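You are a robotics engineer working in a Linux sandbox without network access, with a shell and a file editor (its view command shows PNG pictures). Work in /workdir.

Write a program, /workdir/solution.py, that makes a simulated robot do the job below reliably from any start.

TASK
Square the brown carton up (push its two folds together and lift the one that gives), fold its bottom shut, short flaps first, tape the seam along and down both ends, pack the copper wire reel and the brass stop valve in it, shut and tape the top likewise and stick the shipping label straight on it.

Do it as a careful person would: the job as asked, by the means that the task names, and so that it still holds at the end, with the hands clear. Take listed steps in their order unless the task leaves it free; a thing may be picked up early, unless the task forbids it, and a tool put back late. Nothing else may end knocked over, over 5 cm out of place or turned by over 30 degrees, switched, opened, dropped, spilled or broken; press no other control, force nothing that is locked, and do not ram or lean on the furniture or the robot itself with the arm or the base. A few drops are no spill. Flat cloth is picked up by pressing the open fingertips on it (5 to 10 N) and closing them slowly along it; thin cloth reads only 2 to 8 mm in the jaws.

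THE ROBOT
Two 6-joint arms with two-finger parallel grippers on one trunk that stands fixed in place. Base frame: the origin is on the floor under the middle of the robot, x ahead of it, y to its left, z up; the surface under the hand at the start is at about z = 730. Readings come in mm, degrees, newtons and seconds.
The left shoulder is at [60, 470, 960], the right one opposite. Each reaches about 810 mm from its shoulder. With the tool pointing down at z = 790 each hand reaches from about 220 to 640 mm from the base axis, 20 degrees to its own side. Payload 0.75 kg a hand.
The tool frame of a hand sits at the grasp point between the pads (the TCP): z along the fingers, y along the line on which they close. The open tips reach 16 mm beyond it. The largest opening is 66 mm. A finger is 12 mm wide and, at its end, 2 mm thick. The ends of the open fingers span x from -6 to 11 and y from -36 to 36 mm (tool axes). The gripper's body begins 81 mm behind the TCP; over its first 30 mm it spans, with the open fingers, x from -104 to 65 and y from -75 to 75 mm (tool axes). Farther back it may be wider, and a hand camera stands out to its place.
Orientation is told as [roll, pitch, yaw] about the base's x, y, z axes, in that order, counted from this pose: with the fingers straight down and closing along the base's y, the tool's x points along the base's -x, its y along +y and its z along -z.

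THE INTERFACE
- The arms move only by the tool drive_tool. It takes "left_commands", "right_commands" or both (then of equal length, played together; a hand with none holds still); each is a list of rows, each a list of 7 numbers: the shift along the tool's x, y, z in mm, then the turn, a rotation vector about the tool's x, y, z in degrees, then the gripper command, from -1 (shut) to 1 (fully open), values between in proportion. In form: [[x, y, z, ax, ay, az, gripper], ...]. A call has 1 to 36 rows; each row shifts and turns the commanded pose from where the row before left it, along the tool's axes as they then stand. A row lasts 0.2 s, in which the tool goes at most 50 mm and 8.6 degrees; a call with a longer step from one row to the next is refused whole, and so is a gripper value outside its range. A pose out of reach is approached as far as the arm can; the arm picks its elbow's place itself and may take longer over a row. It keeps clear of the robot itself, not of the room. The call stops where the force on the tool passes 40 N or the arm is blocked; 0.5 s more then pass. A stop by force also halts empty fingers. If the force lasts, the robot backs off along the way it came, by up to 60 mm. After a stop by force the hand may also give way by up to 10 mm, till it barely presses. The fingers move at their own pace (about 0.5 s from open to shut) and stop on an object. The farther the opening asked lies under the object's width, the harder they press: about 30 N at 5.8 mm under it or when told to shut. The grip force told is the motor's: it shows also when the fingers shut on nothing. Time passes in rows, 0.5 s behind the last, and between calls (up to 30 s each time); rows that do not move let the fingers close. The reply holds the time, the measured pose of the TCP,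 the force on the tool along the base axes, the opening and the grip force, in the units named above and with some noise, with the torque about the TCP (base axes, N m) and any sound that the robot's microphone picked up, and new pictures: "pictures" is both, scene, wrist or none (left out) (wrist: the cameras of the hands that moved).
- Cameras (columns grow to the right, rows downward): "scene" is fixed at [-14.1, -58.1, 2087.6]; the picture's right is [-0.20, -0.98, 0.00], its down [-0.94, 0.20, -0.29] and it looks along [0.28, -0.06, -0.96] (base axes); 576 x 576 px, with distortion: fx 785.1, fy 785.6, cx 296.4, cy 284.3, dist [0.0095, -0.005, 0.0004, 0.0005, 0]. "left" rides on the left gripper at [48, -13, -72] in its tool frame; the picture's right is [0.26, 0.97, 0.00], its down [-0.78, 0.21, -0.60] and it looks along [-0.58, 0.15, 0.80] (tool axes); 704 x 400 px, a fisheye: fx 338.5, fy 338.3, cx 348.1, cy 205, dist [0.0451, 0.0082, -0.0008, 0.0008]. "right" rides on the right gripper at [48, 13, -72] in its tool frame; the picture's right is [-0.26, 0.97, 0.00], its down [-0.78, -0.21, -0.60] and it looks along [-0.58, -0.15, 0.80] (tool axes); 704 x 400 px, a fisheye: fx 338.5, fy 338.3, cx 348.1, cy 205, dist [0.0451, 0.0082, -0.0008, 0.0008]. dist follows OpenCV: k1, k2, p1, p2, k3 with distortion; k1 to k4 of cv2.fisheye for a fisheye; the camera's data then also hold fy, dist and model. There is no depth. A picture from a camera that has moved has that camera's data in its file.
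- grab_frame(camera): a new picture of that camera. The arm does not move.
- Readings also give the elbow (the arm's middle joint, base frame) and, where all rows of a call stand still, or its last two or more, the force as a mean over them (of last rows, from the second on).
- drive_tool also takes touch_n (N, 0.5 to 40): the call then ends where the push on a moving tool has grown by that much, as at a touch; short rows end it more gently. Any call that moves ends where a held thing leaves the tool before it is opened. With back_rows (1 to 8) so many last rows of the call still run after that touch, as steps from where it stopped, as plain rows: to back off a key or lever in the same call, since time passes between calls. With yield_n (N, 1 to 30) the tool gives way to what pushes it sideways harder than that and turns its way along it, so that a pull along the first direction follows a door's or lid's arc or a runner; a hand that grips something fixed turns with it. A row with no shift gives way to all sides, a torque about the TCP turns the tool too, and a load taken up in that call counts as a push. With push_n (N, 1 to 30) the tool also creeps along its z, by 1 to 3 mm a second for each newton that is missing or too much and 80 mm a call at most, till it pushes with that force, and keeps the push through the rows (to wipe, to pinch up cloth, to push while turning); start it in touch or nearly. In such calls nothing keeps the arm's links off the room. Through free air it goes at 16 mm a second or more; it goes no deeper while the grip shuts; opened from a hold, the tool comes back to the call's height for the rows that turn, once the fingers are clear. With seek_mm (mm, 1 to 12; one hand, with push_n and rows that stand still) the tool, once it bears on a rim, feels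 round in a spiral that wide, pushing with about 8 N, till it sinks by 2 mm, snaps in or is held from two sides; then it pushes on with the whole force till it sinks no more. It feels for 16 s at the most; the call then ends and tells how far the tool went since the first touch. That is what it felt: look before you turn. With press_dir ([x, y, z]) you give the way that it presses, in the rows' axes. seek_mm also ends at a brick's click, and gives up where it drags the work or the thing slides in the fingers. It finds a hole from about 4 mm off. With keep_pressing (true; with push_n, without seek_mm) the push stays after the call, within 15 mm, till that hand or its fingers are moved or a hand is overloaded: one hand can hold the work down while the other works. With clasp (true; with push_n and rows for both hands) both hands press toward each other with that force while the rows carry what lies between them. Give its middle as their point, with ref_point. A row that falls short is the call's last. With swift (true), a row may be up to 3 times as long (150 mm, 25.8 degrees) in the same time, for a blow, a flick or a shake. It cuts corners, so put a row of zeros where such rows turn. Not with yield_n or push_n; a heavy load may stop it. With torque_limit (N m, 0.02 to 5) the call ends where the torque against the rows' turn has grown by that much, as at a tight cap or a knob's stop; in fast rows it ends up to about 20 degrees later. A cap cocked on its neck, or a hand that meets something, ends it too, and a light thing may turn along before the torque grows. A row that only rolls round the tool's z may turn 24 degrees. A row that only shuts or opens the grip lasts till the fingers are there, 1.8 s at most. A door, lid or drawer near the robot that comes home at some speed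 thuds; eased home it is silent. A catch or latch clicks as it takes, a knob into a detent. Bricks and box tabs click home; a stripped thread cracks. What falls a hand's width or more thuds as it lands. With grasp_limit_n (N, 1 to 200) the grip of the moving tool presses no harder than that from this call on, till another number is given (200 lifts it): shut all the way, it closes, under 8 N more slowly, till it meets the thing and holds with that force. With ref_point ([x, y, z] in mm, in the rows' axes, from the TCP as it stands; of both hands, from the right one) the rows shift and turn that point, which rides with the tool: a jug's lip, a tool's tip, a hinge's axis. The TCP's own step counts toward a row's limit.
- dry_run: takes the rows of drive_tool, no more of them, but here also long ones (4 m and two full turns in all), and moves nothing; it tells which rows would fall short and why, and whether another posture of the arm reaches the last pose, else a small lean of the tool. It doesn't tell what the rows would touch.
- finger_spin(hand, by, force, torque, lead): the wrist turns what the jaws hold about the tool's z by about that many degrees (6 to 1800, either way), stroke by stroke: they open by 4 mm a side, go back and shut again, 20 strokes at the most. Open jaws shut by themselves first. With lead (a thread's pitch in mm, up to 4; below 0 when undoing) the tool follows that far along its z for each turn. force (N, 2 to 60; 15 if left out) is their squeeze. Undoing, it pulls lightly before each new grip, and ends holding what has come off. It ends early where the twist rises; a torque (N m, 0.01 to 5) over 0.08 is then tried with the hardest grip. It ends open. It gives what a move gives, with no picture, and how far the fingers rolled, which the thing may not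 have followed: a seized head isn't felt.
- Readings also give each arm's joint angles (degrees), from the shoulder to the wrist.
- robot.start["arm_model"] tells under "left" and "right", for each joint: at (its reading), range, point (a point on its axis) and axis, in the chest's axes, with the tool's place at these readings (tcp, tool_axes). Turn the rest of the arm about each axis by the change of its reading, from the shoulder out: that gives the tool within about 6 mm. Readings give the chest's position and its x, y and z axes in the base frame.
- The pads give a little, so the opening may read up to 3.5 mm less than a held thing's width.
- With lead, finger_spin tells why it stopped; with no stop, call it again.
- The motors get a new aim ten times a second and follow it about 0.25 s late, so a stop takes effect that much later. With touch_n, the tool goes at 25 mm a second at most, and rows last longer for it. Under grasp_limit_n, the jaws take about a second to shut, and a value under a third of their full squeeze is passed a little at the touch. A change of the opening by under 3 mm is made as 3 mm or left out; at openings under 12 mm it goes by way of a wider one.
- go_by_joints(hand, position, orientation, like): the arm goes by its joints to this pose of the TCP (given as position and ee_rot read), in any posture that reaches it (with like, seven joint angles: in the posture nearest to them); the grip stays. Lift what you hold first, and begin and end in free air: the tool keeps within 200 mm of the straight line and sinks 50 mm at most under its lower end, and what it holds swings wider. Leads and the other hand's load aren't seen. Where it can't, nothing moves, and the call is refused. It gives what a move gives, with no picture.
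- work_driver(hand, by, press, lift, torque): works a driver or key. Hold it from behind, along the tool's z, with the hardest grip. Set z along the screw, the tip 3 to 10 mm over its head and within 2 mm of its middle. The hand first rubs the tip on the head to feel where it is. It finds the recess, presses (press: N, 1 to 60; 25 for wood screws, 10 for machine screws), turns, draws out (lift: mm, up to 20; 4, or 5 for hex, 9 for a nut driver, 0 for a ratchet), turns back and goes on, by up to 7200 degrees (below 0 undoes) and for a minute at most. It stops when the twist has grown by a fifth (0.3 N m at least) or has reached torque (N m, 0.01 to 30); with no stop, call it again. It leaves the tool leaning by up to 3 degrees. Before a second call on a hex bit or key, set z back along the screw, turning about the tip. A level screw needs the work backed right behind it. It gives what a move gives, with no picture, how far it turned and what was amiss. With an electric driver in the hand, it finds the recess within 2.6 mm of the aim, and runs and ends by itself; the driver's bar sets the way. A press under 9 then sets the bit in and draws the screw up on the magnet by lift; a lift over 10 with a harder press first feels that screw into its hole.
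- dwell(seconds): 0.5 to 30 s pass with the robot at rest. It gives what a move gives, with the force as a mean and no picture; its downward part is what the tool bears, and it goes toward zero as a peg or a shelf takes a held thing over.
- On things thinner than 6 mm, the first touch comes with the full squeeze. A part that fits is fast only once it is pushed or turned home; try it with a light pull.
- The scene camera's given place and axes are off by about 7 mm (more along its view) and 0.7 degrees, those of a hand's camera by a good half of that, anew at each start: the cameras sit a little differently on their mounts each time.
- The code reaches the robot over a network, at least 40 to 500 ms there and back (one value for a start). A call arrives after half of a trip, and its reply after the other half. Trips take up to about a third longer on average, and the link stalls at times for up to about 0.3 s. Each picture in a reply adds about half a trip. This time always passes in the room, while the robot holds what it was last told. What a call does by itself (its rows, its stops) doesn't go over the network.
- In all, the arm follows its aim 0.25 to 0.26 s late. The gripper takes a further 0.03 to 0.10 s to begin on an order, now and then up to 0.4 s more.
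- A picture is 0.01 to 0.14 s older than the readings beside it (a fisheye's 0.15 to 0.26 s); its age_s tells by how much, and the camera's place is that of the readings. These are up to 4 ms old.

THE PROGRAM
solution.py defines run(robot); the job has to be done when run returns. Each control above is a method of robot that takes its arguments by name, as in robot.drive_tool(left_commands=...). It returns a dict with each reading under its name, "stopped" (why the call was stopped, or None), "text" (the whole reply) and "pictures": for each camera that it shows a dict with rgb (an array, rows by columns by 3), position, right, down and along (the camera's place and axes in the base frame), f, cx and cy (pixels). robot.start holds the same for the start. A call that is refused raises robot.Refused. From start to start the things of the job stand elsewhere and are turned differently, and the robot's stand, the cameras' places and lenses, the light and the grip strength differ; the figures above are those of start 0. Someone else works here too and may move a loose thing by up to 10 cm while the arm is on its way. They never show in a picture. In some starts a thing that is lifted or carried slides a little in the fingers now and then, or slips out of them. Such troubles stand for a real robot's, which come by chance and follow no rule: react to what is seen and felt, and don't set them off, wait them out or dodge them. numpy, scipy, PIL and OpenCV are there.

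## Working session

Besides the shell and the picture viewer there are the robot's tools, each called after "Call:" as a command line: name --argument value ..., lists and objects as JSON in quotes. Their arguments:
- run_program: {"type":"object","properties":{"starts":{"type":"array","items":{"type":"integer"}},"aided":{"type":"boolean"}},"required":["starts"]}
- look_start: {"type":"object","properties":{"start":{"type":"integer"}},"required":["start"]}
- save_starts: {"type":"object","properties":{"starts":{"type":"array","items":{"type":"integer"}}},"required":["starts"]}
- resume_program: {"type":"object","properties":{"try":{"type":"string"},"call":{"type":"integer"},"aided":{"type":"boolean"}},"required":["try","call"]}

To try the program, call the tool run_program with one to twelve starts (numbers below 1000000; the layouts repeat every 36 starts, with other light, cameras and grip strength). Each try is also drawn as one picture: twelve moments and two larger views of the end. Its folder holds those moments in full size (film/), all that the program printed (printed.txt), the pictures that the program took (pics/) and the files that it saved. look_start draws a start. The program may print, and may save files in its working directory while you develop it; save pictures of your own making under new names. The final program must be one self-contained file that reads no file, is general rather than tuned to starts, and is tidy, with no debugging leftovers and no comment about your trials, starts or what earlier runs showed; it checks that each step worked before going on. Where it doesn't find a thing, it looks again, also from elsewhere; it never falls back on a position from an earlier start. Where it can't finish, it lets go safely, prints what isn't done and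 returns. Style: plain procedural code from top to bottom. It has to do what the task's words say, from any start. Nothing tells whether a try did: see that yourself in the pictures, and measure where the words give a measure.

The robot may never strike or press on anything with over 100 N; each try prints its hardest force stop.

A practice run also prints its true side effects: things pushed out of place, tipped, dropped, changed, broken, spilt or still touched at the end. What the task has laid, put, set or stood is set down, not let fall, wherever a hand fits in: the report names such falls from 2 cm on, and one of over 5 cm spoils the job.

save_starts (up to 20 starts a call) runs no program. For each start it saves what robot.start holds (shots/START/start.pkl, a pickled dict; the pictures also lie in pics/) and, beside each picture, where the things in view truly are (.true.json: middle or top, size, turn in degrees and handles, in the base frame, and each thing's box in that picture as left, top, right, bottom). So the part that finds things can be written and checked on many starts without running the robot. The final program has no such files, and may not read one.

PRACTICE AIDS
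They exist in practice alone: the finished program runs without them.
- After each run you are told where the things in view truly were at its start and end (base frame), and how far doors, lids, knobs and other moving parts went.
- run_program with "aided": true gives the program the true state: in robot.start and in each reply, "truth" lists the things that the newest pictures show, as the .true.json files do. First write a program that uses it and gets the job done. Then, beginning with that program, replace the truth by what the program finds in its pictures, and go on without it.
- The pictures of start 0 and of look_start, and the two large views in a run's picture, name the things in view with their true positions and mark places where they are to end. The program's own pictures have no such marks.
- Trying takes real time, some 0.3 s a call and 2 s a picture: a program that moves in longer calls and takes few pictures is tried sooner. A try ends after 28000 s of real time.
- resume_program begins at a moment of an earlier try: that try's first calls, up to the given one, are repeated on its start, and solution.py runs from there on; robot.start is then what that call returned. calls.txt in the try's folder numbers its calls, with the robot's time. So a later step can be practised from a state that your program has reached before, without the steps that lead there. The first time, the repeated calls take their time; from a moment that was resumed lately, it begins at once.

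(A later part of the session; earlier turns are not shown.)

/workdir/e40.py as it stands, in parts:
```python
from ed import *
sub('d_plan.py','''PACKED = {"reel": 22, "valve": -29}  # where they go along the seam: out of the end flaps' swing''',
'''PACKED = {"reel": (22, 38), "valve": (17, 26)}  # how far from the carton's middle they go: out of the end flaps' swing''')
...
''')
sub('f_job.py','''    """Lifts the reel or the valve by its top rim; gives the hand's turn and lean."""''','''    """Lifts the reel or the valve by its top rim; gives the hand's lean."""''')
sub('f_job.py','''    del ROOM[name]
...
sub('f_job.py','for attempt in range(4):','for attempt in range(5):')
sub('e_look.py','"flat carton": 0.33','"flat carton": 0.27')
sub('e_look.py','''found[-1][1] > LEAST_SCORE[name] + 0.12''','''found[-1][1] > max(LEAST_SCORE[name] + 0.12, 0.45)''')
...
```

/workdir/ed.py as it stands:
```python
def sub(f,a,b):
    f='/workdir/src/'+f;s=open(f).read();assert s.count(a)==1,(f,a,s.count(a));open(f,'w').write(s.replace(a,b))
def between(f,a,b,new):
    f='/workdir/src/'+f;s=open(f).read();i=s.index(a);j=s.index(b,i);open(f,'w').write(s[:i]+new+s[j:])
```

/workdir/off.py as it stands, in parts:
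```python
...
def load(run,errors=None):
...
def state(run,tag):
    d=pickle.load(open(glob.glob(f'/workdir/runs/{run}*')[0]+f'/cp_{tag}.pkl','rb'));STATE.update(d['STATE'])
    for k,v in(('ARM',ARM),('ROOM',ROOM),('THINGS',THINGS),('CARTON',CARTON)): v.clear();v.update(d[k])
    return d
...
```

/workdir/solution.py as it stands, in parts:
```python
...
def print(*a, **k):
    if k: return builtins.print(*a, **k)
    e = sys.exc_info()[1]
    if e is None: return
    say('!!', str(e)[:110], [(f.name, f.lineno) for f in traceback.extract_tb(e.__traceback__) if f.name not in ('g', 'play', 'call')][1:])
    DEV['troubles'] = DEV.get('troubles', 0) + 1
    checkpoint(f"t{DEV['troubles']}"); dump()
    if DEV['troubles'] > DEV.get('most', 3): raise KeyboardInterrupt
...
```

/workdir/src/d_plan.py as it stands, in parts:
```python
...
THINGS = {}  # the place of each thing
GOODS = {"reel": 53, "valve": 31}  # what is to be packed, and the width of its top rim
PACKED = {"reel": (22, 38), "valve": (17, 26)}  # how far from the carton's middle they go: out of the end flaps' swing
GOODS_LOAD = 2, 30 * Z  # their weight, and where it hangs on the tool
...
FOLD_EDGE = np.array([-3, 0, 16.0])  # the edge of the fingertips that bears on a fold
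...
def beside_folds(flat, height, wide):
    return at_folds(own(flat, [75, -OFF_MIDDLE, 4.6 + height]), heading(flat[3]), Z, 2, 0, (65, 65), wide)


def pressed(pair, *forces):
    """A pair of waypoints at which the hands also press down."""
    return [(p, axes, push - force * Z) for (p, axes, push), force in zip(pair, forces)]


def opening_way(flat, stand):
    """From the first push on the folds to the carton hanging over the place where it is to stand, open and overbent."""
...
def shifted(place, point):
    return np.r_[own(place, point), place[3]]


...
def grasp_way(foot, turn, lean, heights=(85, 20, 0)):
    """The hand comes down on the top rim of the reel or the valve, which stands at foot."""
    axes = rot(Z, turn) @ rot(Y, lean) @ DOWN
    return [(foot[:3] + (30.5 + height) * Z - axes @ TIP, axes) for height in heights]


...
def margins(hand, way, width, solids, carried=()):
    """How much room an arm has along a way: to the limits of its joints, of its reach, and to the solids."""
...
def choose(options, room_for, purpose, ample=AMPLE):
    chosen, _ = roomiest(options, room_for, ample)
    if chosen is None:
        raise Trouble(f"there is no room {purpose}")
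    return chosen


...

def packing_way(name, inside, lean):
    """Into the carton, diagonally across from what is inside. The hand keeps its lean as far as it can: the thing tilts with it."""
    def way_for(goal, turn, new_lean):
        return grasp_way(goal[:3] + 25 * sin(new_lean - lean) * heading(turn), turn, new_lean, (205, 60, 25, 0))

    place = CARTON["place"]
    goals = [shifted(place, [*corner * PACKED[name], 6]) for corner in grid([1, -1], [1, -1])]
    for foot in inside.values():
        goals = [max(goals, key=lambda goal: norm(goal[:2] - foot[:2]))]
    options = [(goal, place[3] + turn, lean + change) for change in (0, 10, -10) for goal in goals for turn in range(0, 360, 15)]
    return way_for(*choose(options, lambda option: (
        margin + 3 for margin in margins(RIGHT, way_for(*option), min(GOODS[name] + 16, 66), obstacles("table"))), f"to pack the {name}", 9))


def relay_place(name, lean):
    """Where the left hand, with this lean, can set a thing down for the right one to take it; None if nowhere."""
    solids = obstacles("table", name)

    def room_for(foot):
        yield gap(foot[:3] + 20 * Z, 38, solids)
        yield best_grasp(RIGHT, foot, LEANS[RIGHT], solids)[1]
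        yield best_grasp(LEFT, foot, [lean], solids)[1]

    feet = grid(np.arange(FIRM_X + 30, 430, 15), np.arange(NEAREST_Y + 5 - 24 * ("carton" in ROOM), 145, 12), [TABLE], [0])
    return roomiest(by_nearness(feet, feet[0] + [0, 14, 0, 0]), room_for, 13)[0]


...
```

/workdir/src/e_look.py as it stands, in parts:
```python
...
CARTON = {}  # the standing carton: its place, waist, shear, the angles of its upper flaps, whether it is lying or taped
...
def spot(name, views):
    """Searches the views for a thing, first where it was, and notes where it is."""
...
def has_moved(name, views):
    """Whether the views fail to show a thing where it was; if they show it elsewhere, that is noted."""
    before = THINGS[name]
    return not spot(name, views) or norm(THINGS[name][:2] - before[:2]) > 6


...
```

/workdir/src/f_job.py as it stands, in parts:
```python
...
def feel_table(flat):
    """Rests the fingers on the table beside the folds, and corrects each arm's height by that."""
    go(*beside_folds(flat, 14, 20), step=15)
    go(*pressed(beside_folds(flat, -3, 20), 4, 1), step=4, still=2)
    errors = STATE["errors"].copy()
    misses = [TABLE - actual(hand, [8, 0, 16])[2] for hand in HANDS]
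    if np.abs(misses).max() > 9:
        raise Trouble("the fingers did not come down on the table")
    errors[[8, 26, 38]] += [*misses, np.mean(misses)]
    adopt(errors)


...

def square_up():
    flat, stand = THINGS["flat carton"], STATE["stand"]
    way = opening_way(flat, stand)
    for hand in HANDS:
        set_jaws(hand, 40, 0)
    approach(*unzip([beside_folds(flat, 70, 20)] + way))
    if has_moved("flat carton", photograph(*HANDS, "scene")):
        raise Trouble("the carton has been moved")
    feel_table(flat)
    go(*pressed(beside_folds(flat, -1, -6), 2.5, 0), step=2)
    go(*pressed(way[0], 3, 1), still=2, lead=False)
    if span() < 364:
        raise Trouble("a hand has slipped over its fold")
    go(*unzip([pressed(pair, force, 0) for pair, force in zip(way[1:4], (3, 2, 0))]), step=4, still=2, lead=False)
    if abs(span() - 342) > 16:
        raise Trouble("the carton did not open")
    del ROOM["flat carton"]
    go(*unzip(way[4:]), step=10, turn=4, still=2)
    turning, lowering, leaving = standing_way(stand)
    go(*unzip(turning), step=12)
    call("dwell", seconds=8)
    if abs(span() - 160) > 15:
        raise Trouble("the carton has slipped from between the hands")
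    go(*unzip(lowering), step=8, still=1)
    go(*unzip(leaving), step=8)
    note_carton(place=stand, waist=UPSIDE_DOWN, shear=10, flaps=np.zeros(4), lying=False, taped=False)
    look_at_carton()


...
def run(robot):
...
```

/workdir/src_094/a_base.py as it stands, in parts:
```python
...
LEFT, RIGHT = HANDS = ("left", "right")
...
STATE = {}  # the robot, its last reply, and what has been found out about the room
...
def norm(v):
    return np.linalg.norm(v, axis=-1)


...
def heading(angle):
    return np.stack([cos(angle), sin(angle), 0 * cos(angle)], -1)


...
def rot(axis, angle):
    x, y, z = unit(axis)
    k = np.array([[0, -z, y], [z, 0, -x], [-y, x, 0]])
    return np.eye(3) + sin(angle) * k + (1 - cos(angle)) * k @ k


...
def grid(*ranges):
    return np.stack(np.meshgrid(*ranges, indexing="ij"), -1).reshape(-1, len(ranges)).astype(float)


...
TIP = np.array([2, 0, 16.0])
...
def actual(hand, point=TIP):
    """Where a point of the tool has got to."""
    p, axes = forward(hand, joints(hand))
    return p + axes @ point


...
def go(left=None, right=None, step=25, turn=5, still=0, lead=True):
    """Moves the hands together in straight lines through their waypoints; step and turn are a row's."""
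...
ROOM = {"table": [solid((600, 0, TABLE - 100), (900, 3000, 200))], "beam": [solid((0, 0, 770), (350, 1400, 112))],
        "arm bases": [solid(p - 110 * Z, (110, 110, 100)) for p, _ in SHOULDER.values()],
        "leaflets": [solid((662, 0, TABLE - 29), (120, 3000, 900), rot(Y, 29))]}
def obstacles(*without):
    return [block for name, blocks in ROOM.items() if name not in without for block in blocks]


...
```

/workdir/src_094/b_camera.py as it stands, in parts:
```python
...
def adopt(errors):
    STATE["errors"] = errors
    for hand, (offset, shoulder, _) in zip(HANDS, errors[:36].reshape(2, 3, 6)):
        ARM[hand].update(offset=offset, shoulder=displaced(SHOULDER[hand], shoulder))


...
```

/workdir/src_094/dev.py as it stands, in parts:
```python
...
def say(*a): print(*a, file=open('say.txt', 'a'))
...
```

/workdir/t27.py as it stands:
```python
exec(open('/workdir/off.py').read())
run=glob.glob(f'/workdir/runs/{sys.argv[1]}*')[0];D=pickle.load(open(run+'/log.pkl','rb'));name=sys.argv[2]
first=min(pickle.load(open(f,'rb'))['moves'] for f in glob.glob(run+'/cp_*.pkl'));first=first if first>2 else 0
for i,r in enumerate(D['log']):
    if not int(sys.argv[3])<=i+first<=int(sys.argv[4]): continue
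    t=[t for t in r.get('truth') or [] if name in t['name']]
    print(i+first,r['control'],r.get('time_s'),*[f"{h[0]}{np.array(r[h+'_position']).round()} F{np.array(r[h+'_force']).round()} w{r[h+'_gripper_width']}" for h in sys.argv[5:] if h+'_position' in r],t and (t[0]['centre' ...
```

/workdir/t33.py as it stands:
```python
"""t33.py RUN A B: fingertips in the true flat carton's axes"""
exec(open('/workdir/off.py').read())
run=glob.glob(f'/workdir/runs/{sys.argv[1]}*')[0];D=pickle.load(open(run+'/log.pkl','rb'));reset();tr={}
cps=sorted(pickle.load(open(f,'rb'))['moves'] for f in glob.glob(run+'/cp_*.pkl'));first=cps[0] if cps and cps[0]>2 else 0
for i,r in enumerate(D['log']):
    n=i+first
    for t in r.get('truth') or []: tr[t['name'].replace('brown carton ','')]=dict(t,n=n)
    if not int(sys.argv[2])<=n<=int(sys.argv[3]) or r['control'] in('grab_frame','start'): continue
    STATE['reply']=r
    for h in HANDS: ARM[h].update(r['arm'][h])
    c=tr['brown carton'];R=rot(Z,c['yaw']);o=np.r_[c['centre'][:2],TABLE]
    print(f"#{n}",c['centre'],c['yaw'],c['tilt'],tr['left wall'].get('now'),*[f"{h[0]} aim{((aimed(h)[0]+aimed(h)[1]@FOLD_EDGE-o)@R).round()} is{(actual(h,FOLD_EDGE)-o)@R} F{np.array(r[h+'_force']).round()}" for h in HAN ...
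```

```bash
cd /workdir && export OMP_NUM_THREADS=1 OPENBLAS_NUM_THREADS=1; sed -n '/== 1 /,/== t1/p' runs/095_start12/say.txt | cut -c1-150; sed -n 1558,1565p runs/095_start12/solution.py; python3 t33.py 095_start12 52 57 | cut -c1-260; python3 t33.py 095_start12 143 145 | cut -c1-260; sed -n '/== 1 /,/== 2/p' runs/095_start9/say.txt | cut -c1-150; python3 t33.py 095_start9 63 66 | cut -c1-260;  python3 t33.py 095_start9 153 158 | cut -c1-260; python3 - <<'E'
import pickle
D=pickle.load(open('/workdir/runs/095_start12/log.pkl','rb'))
print(D['log'][55]['text'][:900])
E
```

```text
== 1 call 33 t70.4
   work_place #33 [415. -35.   0.] m25
   standing_place #33 [ 395. -125.   25.] m18
   spot flat carton [349. -12. -73.] err [-3.1, 0.0, -0.4] sc 0.56
   squaring_place #37 [370.  20. -95.] m9
   spot flat carton [348. -12. -74.] err [-3.8, -0.3, -0.8] sc 0.52
   slide #44 w 0.0 0.0
   spot flat carton [369.  16. -94.] err [-3.7, 0.5, 0.3] sc 0.58
   spot flat carton [370.  14. -94.] err [-2.7, -0.5, 0.1] sc 0.60
   feel_table #54 [-0.4, 0.4]
   #55 t139.6 stopped in row 6 (right hand): the force on the tool passed its limit at 40 N (the readings are from after the stop); th 
!! a move was cut short (stopped in row 6 (right hand): the force on the tool passed its limit at 40 N (the readi [('erect', 1889), ('square_up', 1563
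== t1 call 57 t142.1
        set_jaws(hand, 40, 0)
    approach(*unzip([beside_folds(flat, 70, 20)] + way))
    if has_moved("flat carton", photograph(*HANDS, "scene")):
        raise Trouble("the carton has been moved")
    feel_table(flat)
    go(*pressed(beside_folds(flat, -1, -6), 2.5, 0), step=2)
    go(*pressed(way[0], 3, 1), still=2, lead=False)
    if span() < 364:
#53 [373.0, 15.0, 732.0] -94.0 0 2.0 l aim[-120.  -20.   19.] is[-123.5  -23.4   15.9] F[-2.  3.  3.] r aim[270. -18.  19.] is[271.4 -19.   17.9] F[-1. -2.  3.] 
#54 [373.0, 15.0, 732.0] -94.0 0 2.0 l aim[-120.  -20.    2.] is[-124.   -21.8    4.2] F[-14.  16.  26.] r aim[270. -18.   2.] is[270.2 -19.6   4.6] F[-15. -13.  31.] 
#55 [373.0, 15.0, 732.0] -94.0 0 2.0 l aim[-107.  -20.    4.] is[-123.3  -22.2    5.4] F[-3.  4.  9.] r aim[257. -18.   4.] is[269.7 -20.5   5.3] F[-3. -3.  7.] 
#56 [373.0, 15.0, 732.0] -94.0 0 2.0 l aim[-107.  -20.    4.] is[-123.2  -22.6    5.5] F[0. 1. 4.] r aim[257. -18.   4.] is[269.8 -20.7   5.4] F[-4. -3.  5.] 
#57 [373.0, 15.0, 732.0] -94.0 0 2.0 l aim[-123.  -22.    5.] is[-123.2  -22.8    5.5] F[-0.  0.  3.] r aim[257. -18.   4.] is[269.9 -21.1   5.4] F[-1.  1.  0.] 
#143 [373.0, 15.0, 732.0] -94.0 0 2.0 l aim[-120.  -20.   19.] is[-121.7  -19.9   19.8] F[ 1. -1.  2.] r aim[270. -19.  19.] is[272.6 -16.8  18.5] F[-0. -0.  2.] 
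#144 [373.0, 15.0, 732.0] -94.0 0 2.0 l aim[-120.  -20.    2.] is[-123.6  -20.8    4.8] F[-15.  15.  26.] r aim[270. -19.   2.] is[272.8 -17.1   4.8] F[-11. -12.  26.] 
#145 [373.0, 15.0, 732.0] -94.0 0 2.0 l aim[-107.  -20.    4.] is[-122.8  -20.9    5.1] F[-4.  5. 10.] r aim[257. -19.   4.] is[272.9 -16.8   4.8] F[-2. -1.  5.] 
== 1 call 33 t64.4
   work_place #33 [ 415. -110.    0.] m25
   standing_place #33 [ 395. -125.   25.] m18
   spot flat carton [ 433.  -51. -102.] err [-1.2, 3.8, -0.3] sc 0.49
   squaring_place #37 [350. -70. -90.] m15
   spot flat carton [ 430.  -52. -102.] err [-4.3, 3.1, 0.0] sc 0.50
   slide #44 w 0.0 0.0
   spot flat carton [361. -66. -92.] err [-1.0, 3.1, 0.2] sc 0.48
   spot flat carton [359. -66. -90.] err [-3.1, 3.5, 1.6] sc 0.47
   slide #55 w 0.0 0.0
   spot flat carton [355. -70. -89.] err [-2.2, 3.0, -0.5] sc 0.48
   spot flat carton [356. -72. -89.] err [-1.2, 0.9, -0.0] sc 0.49
   feel_table #65 [-0.5, 1.0]
   #66 t154.8 stopped in row 4 (left hand): the force on the tool passed its limit at 40 N (the readings are from after the stop); the 
!! a move was cut short (stopped in row 4 (left hand): the force on the tool passed its limit at 40 N (the readin [('erect', 1889), ('square_up', 1563
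== t1 call 68 t157.1
   spot flat carton [354. -71. -89.] err [-2.9, 1.6, 0.2] sc 0.65
   spot label [576. 183. -71.] err [-4.6, 3.3, 0.0] sc 0.84
   spot valve [392. 150.  43.] err [-4.1, 2.0, 8.9] sc 0.71
   spot reel [421. 230.  16.] err [-4.9, 1.9, 10.6] sc 0.75
   spot gun [ 499. -414.   13.] err [0.9, 3.0, 0.8] sc 0.81
   work_place #100 [ 415. -110.    0.] m25
   standing_place #100 [ 395. -125.   25.] m18
   spot flat carton [354. -70. -89.] err [-2.5, 3.0, -0.2] sc 0.49
   spot flat carton [357. -70. -89.] err [-0.5, 3.0, -0.4] sc 0.50
   feel_table #110 [-0.5, 1.3]
   #111 t243.1 stopped in row 4 (left hand): the force on the tool passed its limit at 40 N (the readings are from after the stop); the 
!! a move was cut short (stopped in row 4 (left hand): the force on the tool passed its limit at 40 N (the readin [('erect', 1889), ('square_up', 1563
== t2 call 113 t245.6
   spot flat carton [354. -71. -89.] err [-3.2, 1.6, 0.3] sc 0.65
   spot label [576. 183. -71.] err [-4.9, 3.3, 0.3] sc 0.84
   spot valve [392. 150.  42.] err [-3.6, 2.0, 7.9] sc 0.71
   spot reel [421. 230.  25.] err [-4.9, 2.4, 20.1] sc 0.75
   spot gun [ 499. -414.   13.] err [1.2, 3.0, 0.8] sc 0.81
   work_place #145 [ 415. -110.    0.] m25
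   standing_place #145 [ 395. -125.   25.] m18
   spot flat carton [355. -70. -89.] err [-2.2, 3.0, -0.2] sc 0.51
   spot flat carton [355. -71. -89.] err [-1.8, 2.0, -0.0] sc 0.51
   feel_table #155 [-0.4, 1.7]
   span #157 369.7
   span #158 345.4
   span #162 163.0
   seen True [393.9, -126.0] yaw 25.3 sh 9 fl [0. 0. 0. 0.] sc 0.44 err [-0.1, 2.0, 0.3] true sh 9 [0. 0. 0. 0.] z126
== 2 call 168 t382.0
#64 [357.0, -73.0, 732.0] -89.0 0 2.0 l aim[-123.  -17.   19.] is[-126.6  -20.2   16.9] F[-2.  2.  3.] r aim[267. -20.  19.] is[266.2 -22.8  19.6] F[-3. -1.  3.] 
#65 [357.0, -73.0, 732.0] -89.0 0 2.0 l aim[-123.  -17.    2.] is[-127.5  -18.1    4.1] F[-11.  15.  21.] r aim[267. -20.   2.] is[266.4 -20.8   3.9] F[-6. -2.  7.] 
#66 [357.0, -73.0, 732.0] -89.0 0 2.0 l aim[-110.  -17.    4.] is[-124.9  -16.1    5.3] F[ 4. -3. -0.] r aim[254. -20.   4.] is[265.9 -20.6   5. ] F[-4. -1.  6.] 
#154 [357.0, -73.0, 732.0] -89.0 0 2.0 l aim[-123.  -18.   19.] is[-128.   -18.9   16.9] F[-3.  2.  3.] r aim[267. -19.  19.] is[267.3 -19.7  18.5] F[-0. -0.  2.] 
#155 [357.0, -73.0, 732.0] -89.0 0 2.0 l aim[-123.  -18.    2.] is[-128.   -16.9    4.5] F[-11.  16.  21.] r aim[267. -19.   2.] is[267.2 -17.8   4.4] F[-8. -6. 20.] 
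#156 [358.0, -67.0, 732.0] -90.0 0 2.0 l aim[-104.  -21.    4.] is[-114.5  -12.7    5. ] F[-8. 16. 18.] r aim[260. -16.   4.] is[259.3 -14.8   6.1] F[-3. -0.  1.] 
#157 [357.0, -68.0, 733.0] -90.0 0 2.0 l aim[-108.  -20.    4.] is[-111.   -10.     5.1] F[ 0. 20.  9.] r aim[262. -15.   4.] is[258.6 -12.1   6.9] F[ -1. -16.   2.] 
#158 [358.0, -90.0, 737.0] -90.0 3 43.4 l aim[-113.  -20.    6.] is[-111.2  -10.    13.6] F[ 2. 15.  2.] r aim[223. -16. 102.] is[222.7 -12.5 101.6] F[ -1. -14.   6.] 
time_s: 139.6
left_position: [357.5, 147.8, 744.6]
left_ee_rot: [-0.4, -22.4, -94.8]
left_force: [-3.0, 3.8, 8.7]
left_ft_torque: [0.13, -0.34, 0.19]
left_gripper_width: 38.5
left_gripper_force: 0.1
left_joint angles: [39.0, 34.4, 0.0, 110.2, 40.9, 29.0, -91.1]
left_elbow: [230.0, 332.8, 1173.8]
right_position: [329.7, -258.4, 744.9]
right_ee_rot: [-0.4, -22.9, 88.8]
right_force: [-3.1, -2.6, 6.9]
right_ft_torque: [-0.17, -0.28, -0.16]
right_gripper_width: 39.3
right_gripper_force: 0.1
right_joint angles: [26.6, 25.4, 0.0, 131.9, 61.7, 22.8, -119.8]
right_elbow: [223.0, -387.9, 1205.0]
left joints allow a turn about the tool's z of: [80.0, -260.0]
right joints allow a turn about the tool's z of: [290.0, -50.0]
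chest position: [-0.2, 0.1, 960.0]
chest axes: [[1.0, 0.0, 0.0005], [0.0, 1.0, -0.0001], [-0.0005, 0.0001, 1.0]]
stops so far: 1, the hardest at 40 N
stopped in row 6 (right hand):
```

```bash
cd /workdir && export OMP_NUM_THREADS=1 OPENBLAS_NUM_THREADS=1; python3 t27.py 095_start14 valve 207 216 right; python3 t27.py 095_start9 valve 318 326 right; python3 t27.py 095_start9 reel 348 356 right;  python3 t27.py 095_start14 reel 238 246 right; grep -A1 "== 6\|== 7" runs/095_start14/say.txt | cut -c1-200; grep -B2 "== 6" runs/095_start14/say.txt | cut -c1-200
```

```text
207 grab_frame None ([315.0, 93.0, 750.0], 111.0, 0)  
208 drive_tool 670.4 r[301.  98. 778.] F[-2. -4.  5.] w66.0 ([315.0, 93.0, 750.0], 111.0, 0)  
209 drive_tool 672.5 r[303.  98. 778.] F[-2. -7.  4.] w31.2 ([317.0, 93.0, 751.0], 111.0, 1)  
210 drive_tool 675.2 r[302.  97. 861.] F[ 2.  4. -7.] w31.2 ([315.0, 94.0, 833.0], 111.0, 1)  
211 drive_tool 680.6 r[ 421. -106.  988.] F[ 1. -0.  0.] w31.2 ([424.0, -109.0, 961.0], 119.0, 10)  
212 drive_tool 684.3 r[ 417. -102.  808.] F[0. 1. 0.] w31.2 ([422.0, -106.0, 782.0], 119.0, 10)  
213 drive_tool 687.1 r[ 417. -102.  783.] F[-1. -1.  3.] w31.2 ([423.0, -106.0, 757.0], 119.0, 10)  
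214 drive_tool 689.0 r[ 416. -102.  782.] F[1. 1. 2.] w47.2 ([392.0, -125.0, 750.0], 119.0, 91)  
215 drive_tool 693.1 r[ 421. -105.  987.] F[ 2.  2. -4.] w47.2 ([392.0, -125.0, 750.0], 119.0, 91)  
216 drive_tool 697.0 r[ 404. -127.  946.] F[-6. -8. -0.] w66.0 ([392.0, -125.0, 750.0], 119.0, 91)  
318 drive_tool 839.6 r[318.  54. 774.] F[-3. -9.  4.] w65.9 ([320.0, 65.0, 750.0], -88.0, 0)  
319 drive_tool 841.5 r[319.  58. 776.] F[-3. -5.  5.] w30.1 ([327.0, 67.0, 750.0], -82.0, 0)  
320 drive_tool 843.9 r[318.  56. 859.] F[ 1.  2. -7.] w30.0 ([327.0, 66.0, 834.0], -82.0, 0)  
321 drive_tool 849.0 r[ 418. -118.  987.] F[0. 0. 1.] w29.8 ([423.0, -110.0, 958.0], -47.0, 10)  
322 drive_tool 852.4 r[ 421. -114.  809.] F[1. 2. 0.] w29.8 ([424.0, -105.0, 781.0], -47.0, 10)  
323 drive_tool 855.1 r[ 422. -114.  786.] F[-1.  1.  4.] w29.8 ([425.0, -104.0, 758.0], -46.0, 11)  
324 drive_tool 856.8 r[ 421. -115.  784.] F[-0. -1.  4.] w45.6 ([422.0, -106.0, 756.0], -47.0, 4)  
325 drive_tool 860.6 r[ 419. -117.  989.] F[ 0.  1. -4.] w45.6 ([422.0, -106.0, 756.0], -47.0, 4)  
326 drive_tool 864.2 r[ 400. -138.  944.] F[-6. -8. -2.] w65.7 ([422.0, -106.0, 756.0], -47.0, 4)  
348 drive_tool 912.7 r[318.  52. 772.] F[-3. -6.  4.] w65.7 ([320.0, 64.0, 749.0], 28.0, 0)  
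349 drive_tool 914.6 r[318.  53. 772.] F[-2. -6.  4.] w52.6 ([321.0, 61.0, 749.0], 29.0, 0)  
350 drive_tool 917.1 r[318.  54. 857.] F[ 2.  3. -8.] w52.6 ([321.0, 62.0, 834.0], 28.0, 0)  
351 drive_tool 923.9 r[ 385. -178.  988.] F[-8. -8. -6.] w52.6 ([383.0, -181.0, 963.0], -104.0, 1)  
352 drive_tool 927.3 r[ 386. -177.  809.] F[ 0.  0. -1.] w52.6 ([385.0, -182.0, 784.0], -104.0, 1)  
353 drive_tool 930.0 r[ 384. -178.  782.] F[-1.  0. -0.] w52.6 ([384.0, -182.0, 757.0], -103.0, 1)  
354 drive_tool 931.7 r[ 384. -178.  781.] F[-6. -6.  2.] w65.7 ([385.0, -182.0, 755.0], -103.0, 6)  
355 drive_tool 935.6 r[ 386. -179.  989.] F[ 1.  1. -3.] w65.7 ([385.0, -182.0, 755.0], -103.0, 6)  
356 drive_tool 943.6 r[ 400. -140.  946.] F[5. 7. 0.] w65.7 ([385.0, -182.0, 755.0], -103.0, 6)  
238 drive_tool 751.7 r[302.  73. 777.] F[-1. -3.  3.] w66.0 ([315.0, 66.0, 749.0], -69.0, 0)  
239 drive_tool 753.8 r[302.  74. 776.] F[-2. -7.  6.] w53.2 ([316.0, 65.0, 749.0], -68.0, 0)  
240 drive_tool 756.5 r[303.  73. 861.] F[ 1.  4. -7.] w53.2 ([315.0, 66.0, 833.0], -68.0, 0)  
241 drive_tool 762.4 r[ 434. -172.  988.] F[ 8.  7. -4.] w53.2 ([434.0, -178.0, 961.0], -171.0, 10)  
242 drive_tool 766.0 r[ 433. -171.  808.] F[ 0.  1. -1.] w53.2 ([432.0, -179.0, 782.0], -171.0, 10)  
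243 drive_tool 768.9 r[ 433. -170.  786.] F[-4. -2.  5.] w53.2 ([433.0, -178.0, 759.0], -171.0, 9)  
244 drive_tool 770.8 r[ 433. -170.  782.] F[1. 0. 2.] w66.0 ([432.0, -177.0, 755.0], -170.0, 6)  
245 drive_tool 774.9 r[ 433. -173.  988.] F[ 2.  2. -3.] w66.0 ([432.0, -177.0, 755.0], -170.0, 6)  
246 drive_tool 782.3 r[ 404. -127.  946.] F[0. 1. 2.] w66.0 ([432.0, -177.0, 755.0], -170.0, 6)  
== 6 call 199 t641.8
   look_inside #201 {} [np.float64(0.14), np.float64(0.08)] true [([420.0, 150.0, 749.0], 0), ([315.0, 93.0, 750.0], 0)]
--
== 7 call 251 t788.5
!! moved #254 copper wire reel [432.0, -177.0, 755.0] -170.0 -> [424.0, -178.0, 755.0] -169.0 tilt 5 hand 136
== 5 call 191 t615.5
   seen True [404.5, -139.9] yaw 4.8 sh 0 fl [  0.   0. -27. -29.] sc 0.48 err [-1.0, -1.9, -0.2] true sh -1 [  1.   0. -25. -29.] z52
== 6 call 199 t641.8
```

```bash
cd /workdir && export OMP_NUM_THREADS=1 OPENBLAS_NUM_THREADS=1; cat > e42.py <<'E'
from ed import *
sub('d_plan.py','"valve": (17, 26)}','"valve": (12, 27)}')
between('d_plan.py','def packing_way(','def relay_place(','''def packing_way(name, inside, lean):
    """Into the carton, diagonally across from what is inside. The hand keeps its lean, so that the thing stays upright."""
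    place = CARTON["place"]
    goals = [shifted(place, [*corner * PACKED[name], 6]) for corner in grid([1, -1], [1, -1])]
    for foot in inside.values():
        goals = [max(goals, key=lambda goal: norm(goal[:2] - foot[:2]))]
    ways = [grasp_way(goal, place[3] + turn, lean, (205, 60, 25, 0)) for goal in goals for turn in range(0, 360, 15)]
    return choose(ways, lambda way: (margin + 6 for margin in margins(RIGHT, way, min(GOODS[name] + 16, 66), obstacles("table"))),
                  f"to pack the {name}", 13)


''')
sub('e_look.py','''    return not spot(name, views) or norm(THINGS[name][:2] - before[:2]) > 6''','''    return not spot(name, views) or norm(THINGS[name][:2] - before[:2]) > (15 if name == "flat carton" else 7)''')
sub('f_job.py','pressed(beside_folds(flat, -3, 20), 4, 1)','pressed(beside_folds(flat, -2, 20), 3, 0)')
sub('f_job.py','''    go(*pressed(beside_folds(flat, -1, -6), 2.5, 0), step=2)
    go(*pressed(way[0], 3, 1), still=2, lead=False)
''','''    met = shifted(flat, ((actual(LEFT, FOLD_EDGE) - flat[:3]) @ heading(flat[3]) + 110) * X)
    way[:4] = opening_way(met, stand)[:4]
    go(pressed(beside_folds(met, 0, 0), 2)[0], beside_folds(flat, 4, 20)[1], still=1)
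    go(right=beside_folds(met, 2.5, -12)[1], step=3)
    go(*pressed(way[0], 3, 0), still=2, lead=False)
''')
sub('f_job.py','''def square_up():
''','''def square_up():
    """The left fingers rest on the table as a stop; the right ones push the carton against them and lift their fold."""
''')
E
python3 e42.py; cat > t30.py <<'E'
exec(open('/workdir/off.py').read())
d=state('094_start7','6');adopt(STATE['errors']);P=CARTON['place']
del ROOM['reel'],ROOM['valve']
loc=lambda w:((w[-1][0]+w[-1][1]@TIP-P[:3])@rot(Z,P[3]))[:2].round()
for lean in (0,-10,-20,-30):
  for a,b in (('reel','valve'),('valve','reel')):
    t=time.time()
    w=packing_way(a,{},lean);f=np.r_[(w[-1][0]+w[-1][1]@TIP)[:2],736,0];print(lean,a,loc(w),round(STATE['margin']),end=': ')
    for l2 in (0,-10,-20,-30):
        w=packing_way(b,{a:f},l2);print('  ',loc(w),round(STATE['margin']),end=';')
    print(round(time.time()-t))
E
python3 t30.py; cat > t42.py <<'E'
"""t42.py RUN: the opening of the carton in all starts"""
import sys,glob,re,subprocess
for d in sorted(glob.glob(f'/workdir/runs/{sys.argv[1]}*')):
    s=open(d+'/say.txt').read();print('####',d[14:],re.findall(r'feel_table #\d+ (.*)',s),re.findall(r'span #\d+ (.*)',s),[l[:90] for l in s.split('\n') if l.startswith(('!!','ERR','FAIL'))])
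    for n in re.findall(r'feel_table #(\d+)',s)[:1]:
        o=subprocess.run(['python3','t33.py',d[14:],n,str(int(n)+4)],capture_output=True,text=True).stdout
        for l in o.strip().split('\n'): print('   ',re.sub(r'\s+',' ',re.sub(r'aim\[[^\]]*\] |\[\d[^\]]*\] \S+ \d+ ','',l)).replace('.]',']').replace('. ',' '))
E
python3 mk.py most=1 stop=2
```

```text
0 reel [-22.  38.] 7:    [ 12. -27.] 6;   [ 12. -27.] 6;   [ 12. -27.] 13;   [ 12. -27.] 10;1
0 valve [-12.  27.] 7:    [ 22. -38.] 6;   [ 22. -38.] 11;   [ 22. -38.] 13;   [ 22. -38.] 11;1
-10 reel [ 22. -38.] 11:    [-12.  27.] 7;   [-12.  27.] 9;   [-12.  27.] 13;   [-12.  27.] 10;1
-10 valve [12. 27.] 9:    [-22. -38.] 6;   [-22. -38.] 11;   [-22. -38.] 13;   [-22. -38.] 13;1
-20 reel [22. 38.] 13:    [-12. -27.] 6;   [-12. -27.] 6;   [-12. -27.] 13;   [-12. -27.] 13;0
-20 valve [12. 27.] 13:    [-22. -38.] 6;   [-22. -38.] 11;   [-22. -38.] 13;   [-22. -38.] 13;0
-30 reel [22. 38.] 13:    [-12. -27.] 6;   [-12. -27.] 6;   [-12. -27.] 13;   [-12. -27.] 13;0
-30 valve [12. 27.] 13:    [-22. -38.] 6;   [-22. -38.] 11;   [-22. -38.] 13;   [-22. -38.] 13;1
```

Call:
run_program --starts '[0,2,4,8,9,10,11,12,13,15,16,17]' --aided true

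```text
start 0: the program ran to its end; ended at 265 s after 84 calls; force stops 0; side effects: none; picture: runs/096_start0/film.png
truly, at the start (base frame, mm): brown carton middle [443.0, -163.0, 732.0], turned -92.0 degrees; copper wire reel middle [310.0, 127.0, 749.0], turned 87.0 degrees; brown carton inside top [399.0, -162.0, 808.0], turned -92.0 degrees; brass stop valve middle [411.0, 3.0, 750.0], turned 95.0 degrees; shipping label middle [545.0, 59.0, 805.0], turned -120.0 degrees; brown carton back bottom flap middle [350.0, -310.0, 741.0], turned to 0.0 degrees (shut 90.0, open 0.0); brown carton back wall middle [438.0, -313.0, 741.0], turned to 178.0 degrees (shut 90.0, open 0.0); terminal block middle [357.0, 233.0, 748.0], turned -90.0 degrees; brown carton front bottom flap middle [355.0, -160.0, 732.0], turned to 0.0 degrees (shut 90.0, open 0.0); brown carton back top flap middle [527.0, -316.0, 741.0], turned to 0.0 degrees (shut 90.0, open 0.0); brown carton left bottom flap middle [360.0, -125.0, 738.0], turned to 0.0 degrees (shut 90.0, open 0.0); brown carton left wall middle [445.0, -128.0, 738.0], turned to 2.0 degrees (shut 90.0, open 0.0); terminal cover middle [481.0, 236.0, 751.0], turned -90.0 degrees; label feeder middle [568.0, 45.0, 767.0], turned -120.0 degrees; shaft cap middle [419.0, 275.0, 746.0], turned -90.0 degrees; brown carton front top flap middle [532.0, -166.0, 732.0], turned to 0.0 degrees (shut 90.0, open 0.0)
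truly, at the end (base frame, mm): brown carton middle [328.0, -63.0, 856.0], turned -149.0 degrees; copper wire reel middle [310.0, 127.0, 749.0], turned 87.0 degrees; brown carton inside top [367.0, -129.0, 901.0], turned -149.0 degrees; brass stop valve middle [389.0, 69.0, 750.0], turned 97.0 degrees; shipping label middle [545.0, 59.0, 805.0], turned -120.0 degrees; brown carton front bottom flap middle [328.0, -63.0, 945.0], turned to 0.0 degrees (shut 90.0, open 0.0); brown carton right bottom flap middle [281.0, -179.0, 941.0], turned to -0.0 degrees (shut 90.0, open 0.0); brown carton back bottom flap middle [426.0, -181.0, 945.0], turned to 0.5 degrees (shut 90.0, open 0.0); brown carton left bottom flap middle [473.0, -65.0, 941.0], turned to 0.4 degrees (shut 90.0, open 0.0); brown carton right wall middle [281.0, -180.0, 856.0], turned to 99.4 degrees (shut 90.0, open 0.0); brown carton back wall middle [426.0, -181.0, 856.0], turned to 80.6 degrees (shut 90.0, open 0.0); brown carton left wall middle [473.0, -65.0, 856.0], turned to 99.4 degrees (shut 90.0, open 0.0); brown carton right top flap middle [281.0, -179.0, 772.0], turned to -0.0 degrees (shut 90.0, open 0.0); brown carton front top flap middle [328.0, -63.0, 768.0], turned to 0.3 degrees (shut 90.0, open 0.0); brown carton back top flap middle [426.0, -181.0, 768.0], turned to 0.1 degrees (shut 90.0, open 0.0); brown carton left top flap middle [473.0, -65.0, 772.0], turned to 0.0 degrees (shut 90.0, open 0.0)
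truly, parts that move: brown carton back bottom flap turns from 90 (shut) to 0 (open) degrees: 0 at the start, 0 to 0.7 on the way, 0.5 at the end; brown carton back wall turns from 90 (shut) to 0 (open) degrees: 178 at the start, 45 to 178 on the way, 80.6 at the end; brown carton front bottom flap turns from 90 (shut) to 0 (open) degrees: 0 at the start, 0 to 0 on the way, 0 at the end; brown carton back top flap turns from 90 (shut) to 0 (open) degrees: 0 at the start, 0 to 0.1 on the way, 0.1 at the end; brown carton left bottom flap turns from 90 (shut) to 0 (open) degrees: 0 at the start, 0 to 0.4 on the way, 0.4 at the end; brown carton left wall turns from 90 (shut) to 0 (open) degrees: 2 at the start, 2 to 135 on the way, 99.4 at the end; brown carton front top flap turns from 90 (shut) to 0 (open) degrees: 0 at the start, 0 to 0.3 on the way, 0.3 at the end; brown carton left top flap turns from 90 (shut) to 0 (open) degrees: 0 at the start, 0 to 0 on the way, 0 at the end

start 2: the program ran to its end; ended at 241 s after 80 calls; force stops 0; side effects: none; picture: runs/096_start2/film.png
truly, at the start (base frame, mm): brown carton middle [473.0, -80.0, 732.0], turned -76.0 degrees; copper wire reel middle [370.0, 153.0, 749.0], turned -125.0 degrees; brown carton inside top [430.0, -91.0, 808.0], turned -76.0 degrees; brass stop valve middle [316.0, 252.0, 750.0], turned 173.0 degrees; shipping label middle [505.0, 211.0, 805.0], turned -87.0 degrees; brown carton front bottom flap middle [387.0, -101.0, 732.0], turned to 0.0 degrees (shut 90.0, open 0.0); brown carton left bottom flap middle [383.0, -66.0, 738.0], turned to 0.0 degrees (shut 90.0, open 0.0); brown carton back bottom flap middle [423.0, -247.0, 741.0], turned to 0.0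 degrees (shut 90.0, open 0.0); brown carton left wall middle [465.0, -46.0, 738.0], turned to 2.0 degrees (shut 90.0, open 0.0); brown carton back wall middle [509.0, -226.0, 741.0], turned to 178.0 degrees (shut 90.0, open 0.0); label feeder middle [531.0, 213.0, 767.0], turned -87.0 degrees; terminal cover middle [481.0, 336.0, 751.0], turned -90.0 degrees; terminal block middle [357.0, 333.0, 748.0], turned -90.0 degrees; brown carton left top flap middle [548.0, -26.0, 738.0], turned to 0.0 degrees (shut 90.0, open 0.0); brown carton front top flap middle [560.0, -59.0, 732.0], turned to 0.0 degrees (shut 90.0, open 0.0); shaft cap middle [419.0, 375.0, 746.0], turned -90.0 degrees
truly, at the end (base frame, mm): brown carton middle [351.0, -63.0, 856.0], turned -152.0 degrees; copper wire reel middle [370.0, 153.0, 749.0], turned -125.0 degrees; brown carton inside top [387.0, -131.0, 901.0], turned -152.0 degrees; brass stop valve middle [316.0, 252.0, 750.0], turned 173.0 degrees; shipping label middle [505.0, 211.0, 805.0], turned -87.0 degrees; brown carton front bottom flap middle [351.0, -64.0, 945.0], turned to 0.2 degrees (shut 90.0, open 0.0); brown carton right bottom flap middle [299.0, -177.0, 941.0], turned to 0.1 degrees (shut 90.0, open 0.0); brown carton back bottom flap middle [445.0, -185.0, 945.0], turned to 0.2 degrees (shut 90.0, open 0.0); brown carton left bottom flap middle [497.0, -72.0, 941.0], turned to 0.0 degrees (shut 90.0, open 0.0); brown carton right wall middle [299.0, -177.0, 856.0], turned to 99.8 degrees (shut 90.0, open 0.0); brown carton back wall middle [445.0, -185.0, 856.0], turned to 80.2 degrees (shut 90.0, open 0.0); brown carton left wall middle [497.0, -72.0, 856.0], turned to 99.8 degrees (shut 90.0, open 0.0); brown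 carton front top flap middle [351.0, -64.0, 768.0], turned to 0.4 degrees (shut 90.0, open 0.0); brown carton right top flap middle [300.0, -177.0, 772.0], turned to 0.4 degrees (shut 90.0, open 0.0); brown carton back top flap middle [445.0, -185.0, 768.0], turned to 0.0 degrees (shut 90.0, open 0.0); brown carton left top flap middle [497.0, -72.0, 772.0], turned to 0.0 degrees (shut 90.0, open 0.0)
truly, parts that move: brown carton front bottom flap turns from 90 (shut) to 0 (open) degrees: 0 at the start, 0 to 0.2 on the way, 0.2 at the end; brown carton left bottom flap turns from 90 (shut) to 0 (open) degrees: 0 at the start, 0 to 0 on the way, 0 at the end; brown carton back bottom flap turns from 90 (shut) to 0 (open) degrees: 0 at the start, 0 to 0.2 on the way, 0.2 at the end; brown carton left wall turns from 90 (shut) to 0 (open) degrees: 2 at the start, 2 to 135 on the way, 99.8 at the end; brown carton back wall turns from 90 (shut) to 0 (open) degrees: 178 at the start, 45 to 178 on the way, 80.2 at the end; brown carton left top flap turns from 90 (shut) to 0 (open) degrees: 0 at the start, 0 to 0 on the way, 0 at the end; brown carton front top flap turns from 90 (shut) to 0 (open) degrees: 0 at the start, 0 to 0.4 on the way, 0.4 at the end; brown carton back top flap turns from 90 (shut) to 0 (open) degrees: 0 at the start, 0 to 0 on the way, 0 at the end

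start 4: the program ran to its end; ended at 248 s after 94 calls; force stops 0; side effects: none; picture: runs/096_start4/film.png
truly, at the start (base frame, mm): brown carton middle [420.0, -130.0, 732.0], turned -90.0 degrees; copper wire reel middle [314.0, 155.0, 749.0], turned -109.0 degrees; brown carton inside top [375.0, -130.0, 808.0], turned -90.0 degrees; brass stop valve middle [384.0, 50.0, 750.0], turned -174.0 degrees; shipping label middle [515.0, 105.0, 805.0], turned -90.0 degrees; terminal block middle [357.0, 283.0, 748.0], turned -90.0 degrees; brown carton left bottom flap middle [335.0, -95.0, 738.0], turned to 0.0 degrees (shut 90.0, open 0.0); brown carton front bottom flap middle [331.0, -130.0, 732.0], turned to 0.0 degrees (shut 90.0, open 0.0); label feeder middle [541.0, 105.0, 767.0], turned -90.0 degrees; terminal cover middle [481.0, 286.0, 751.0], turned -90.0 degrees; shaft cap middle [419.0, 325.0, 746.0], turned -90.0 degrees; brown carton left wall middle [420.0, -95.0, 738.0], turned to 2.0 degrees (shut 90.0, open 0.0); brown carton back bottom flap middle [331.0, -280.0, 741.0], turned to 0.0 degrees (shut 90.0, open 0.0); thumb nut middle [357.0, 380.0, 747.0], turned 90.0 degrees; brown carton back wall middle [420.0, -280.0, 741.0], turned to 178.0 degrees (shut 90.0, open 0.0); speed knob middle [543.0, 270.0, 748.0], turned -90.0 degrees
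truly, at the end (base frame, mm): brown carton middle [342.0, -142.0, 856.0], turned -150.0 degrees; copper wire reel middle [314.0, 155.0, 749.0], turned -109.0 degrees; brown carton inside top [380.0, -208.0, 901.0], turned -150.0 degrees; brass stop valve middle [312.0, 76.0, 750.0], turned -179.0 degrees; shipping label middle [515.0, 105.0, 805.0], turned -90.0 degrees; brown carton front bottom flap middle [342.0, -142.0, 945.0], turned to 0.2 degrees (shut 90.0, open 0.0); brown carton right bottom flap middle [294.0, -257.0, 941.0], turned to 0.1 degrees (shut 90.0, open 0.0); brown carton back bottom flap middle [440.0, -260.0, 945.0], turned to 0.3 degrees (shut 90.0, open 0.0); brown carton left bottom flap middle [488.0, -145.0, 941.0], turned to 0.1 degrees (shut 90.0, open 0.0); brown carton right wall middle [295.0, -257.0, 856.0], turned to 100.2 degrees (shut 90.0, open 0.0); brown carton back wall middle [441.0, -260.0, 856.0], turned to 79.8 degrees (shut 90.0, open 0.0); brown carton left wall middle [488.0, -145.0, 856.0], turned to 100.2 degrees (shut 90.0, open 0.0); brown carton front top flap middle [342.0, -142.0, 768.0], turned to 0.1 degrees (shut 90.0, open 0.0); brown carton right top flap middle [294.0, -257.0, 772.0], turned to -0.0 degrees (shut 90.0, open 0.0); brown carton left top flap middle [488.0, -145.0, 772.0], turned to 0.0 degrees (shut 90.0, open 0.0); brown carton back top flap middle [440.0, -260.0, 768.0], turned to 0.1 degrees (shut 90.0, open 0.0)
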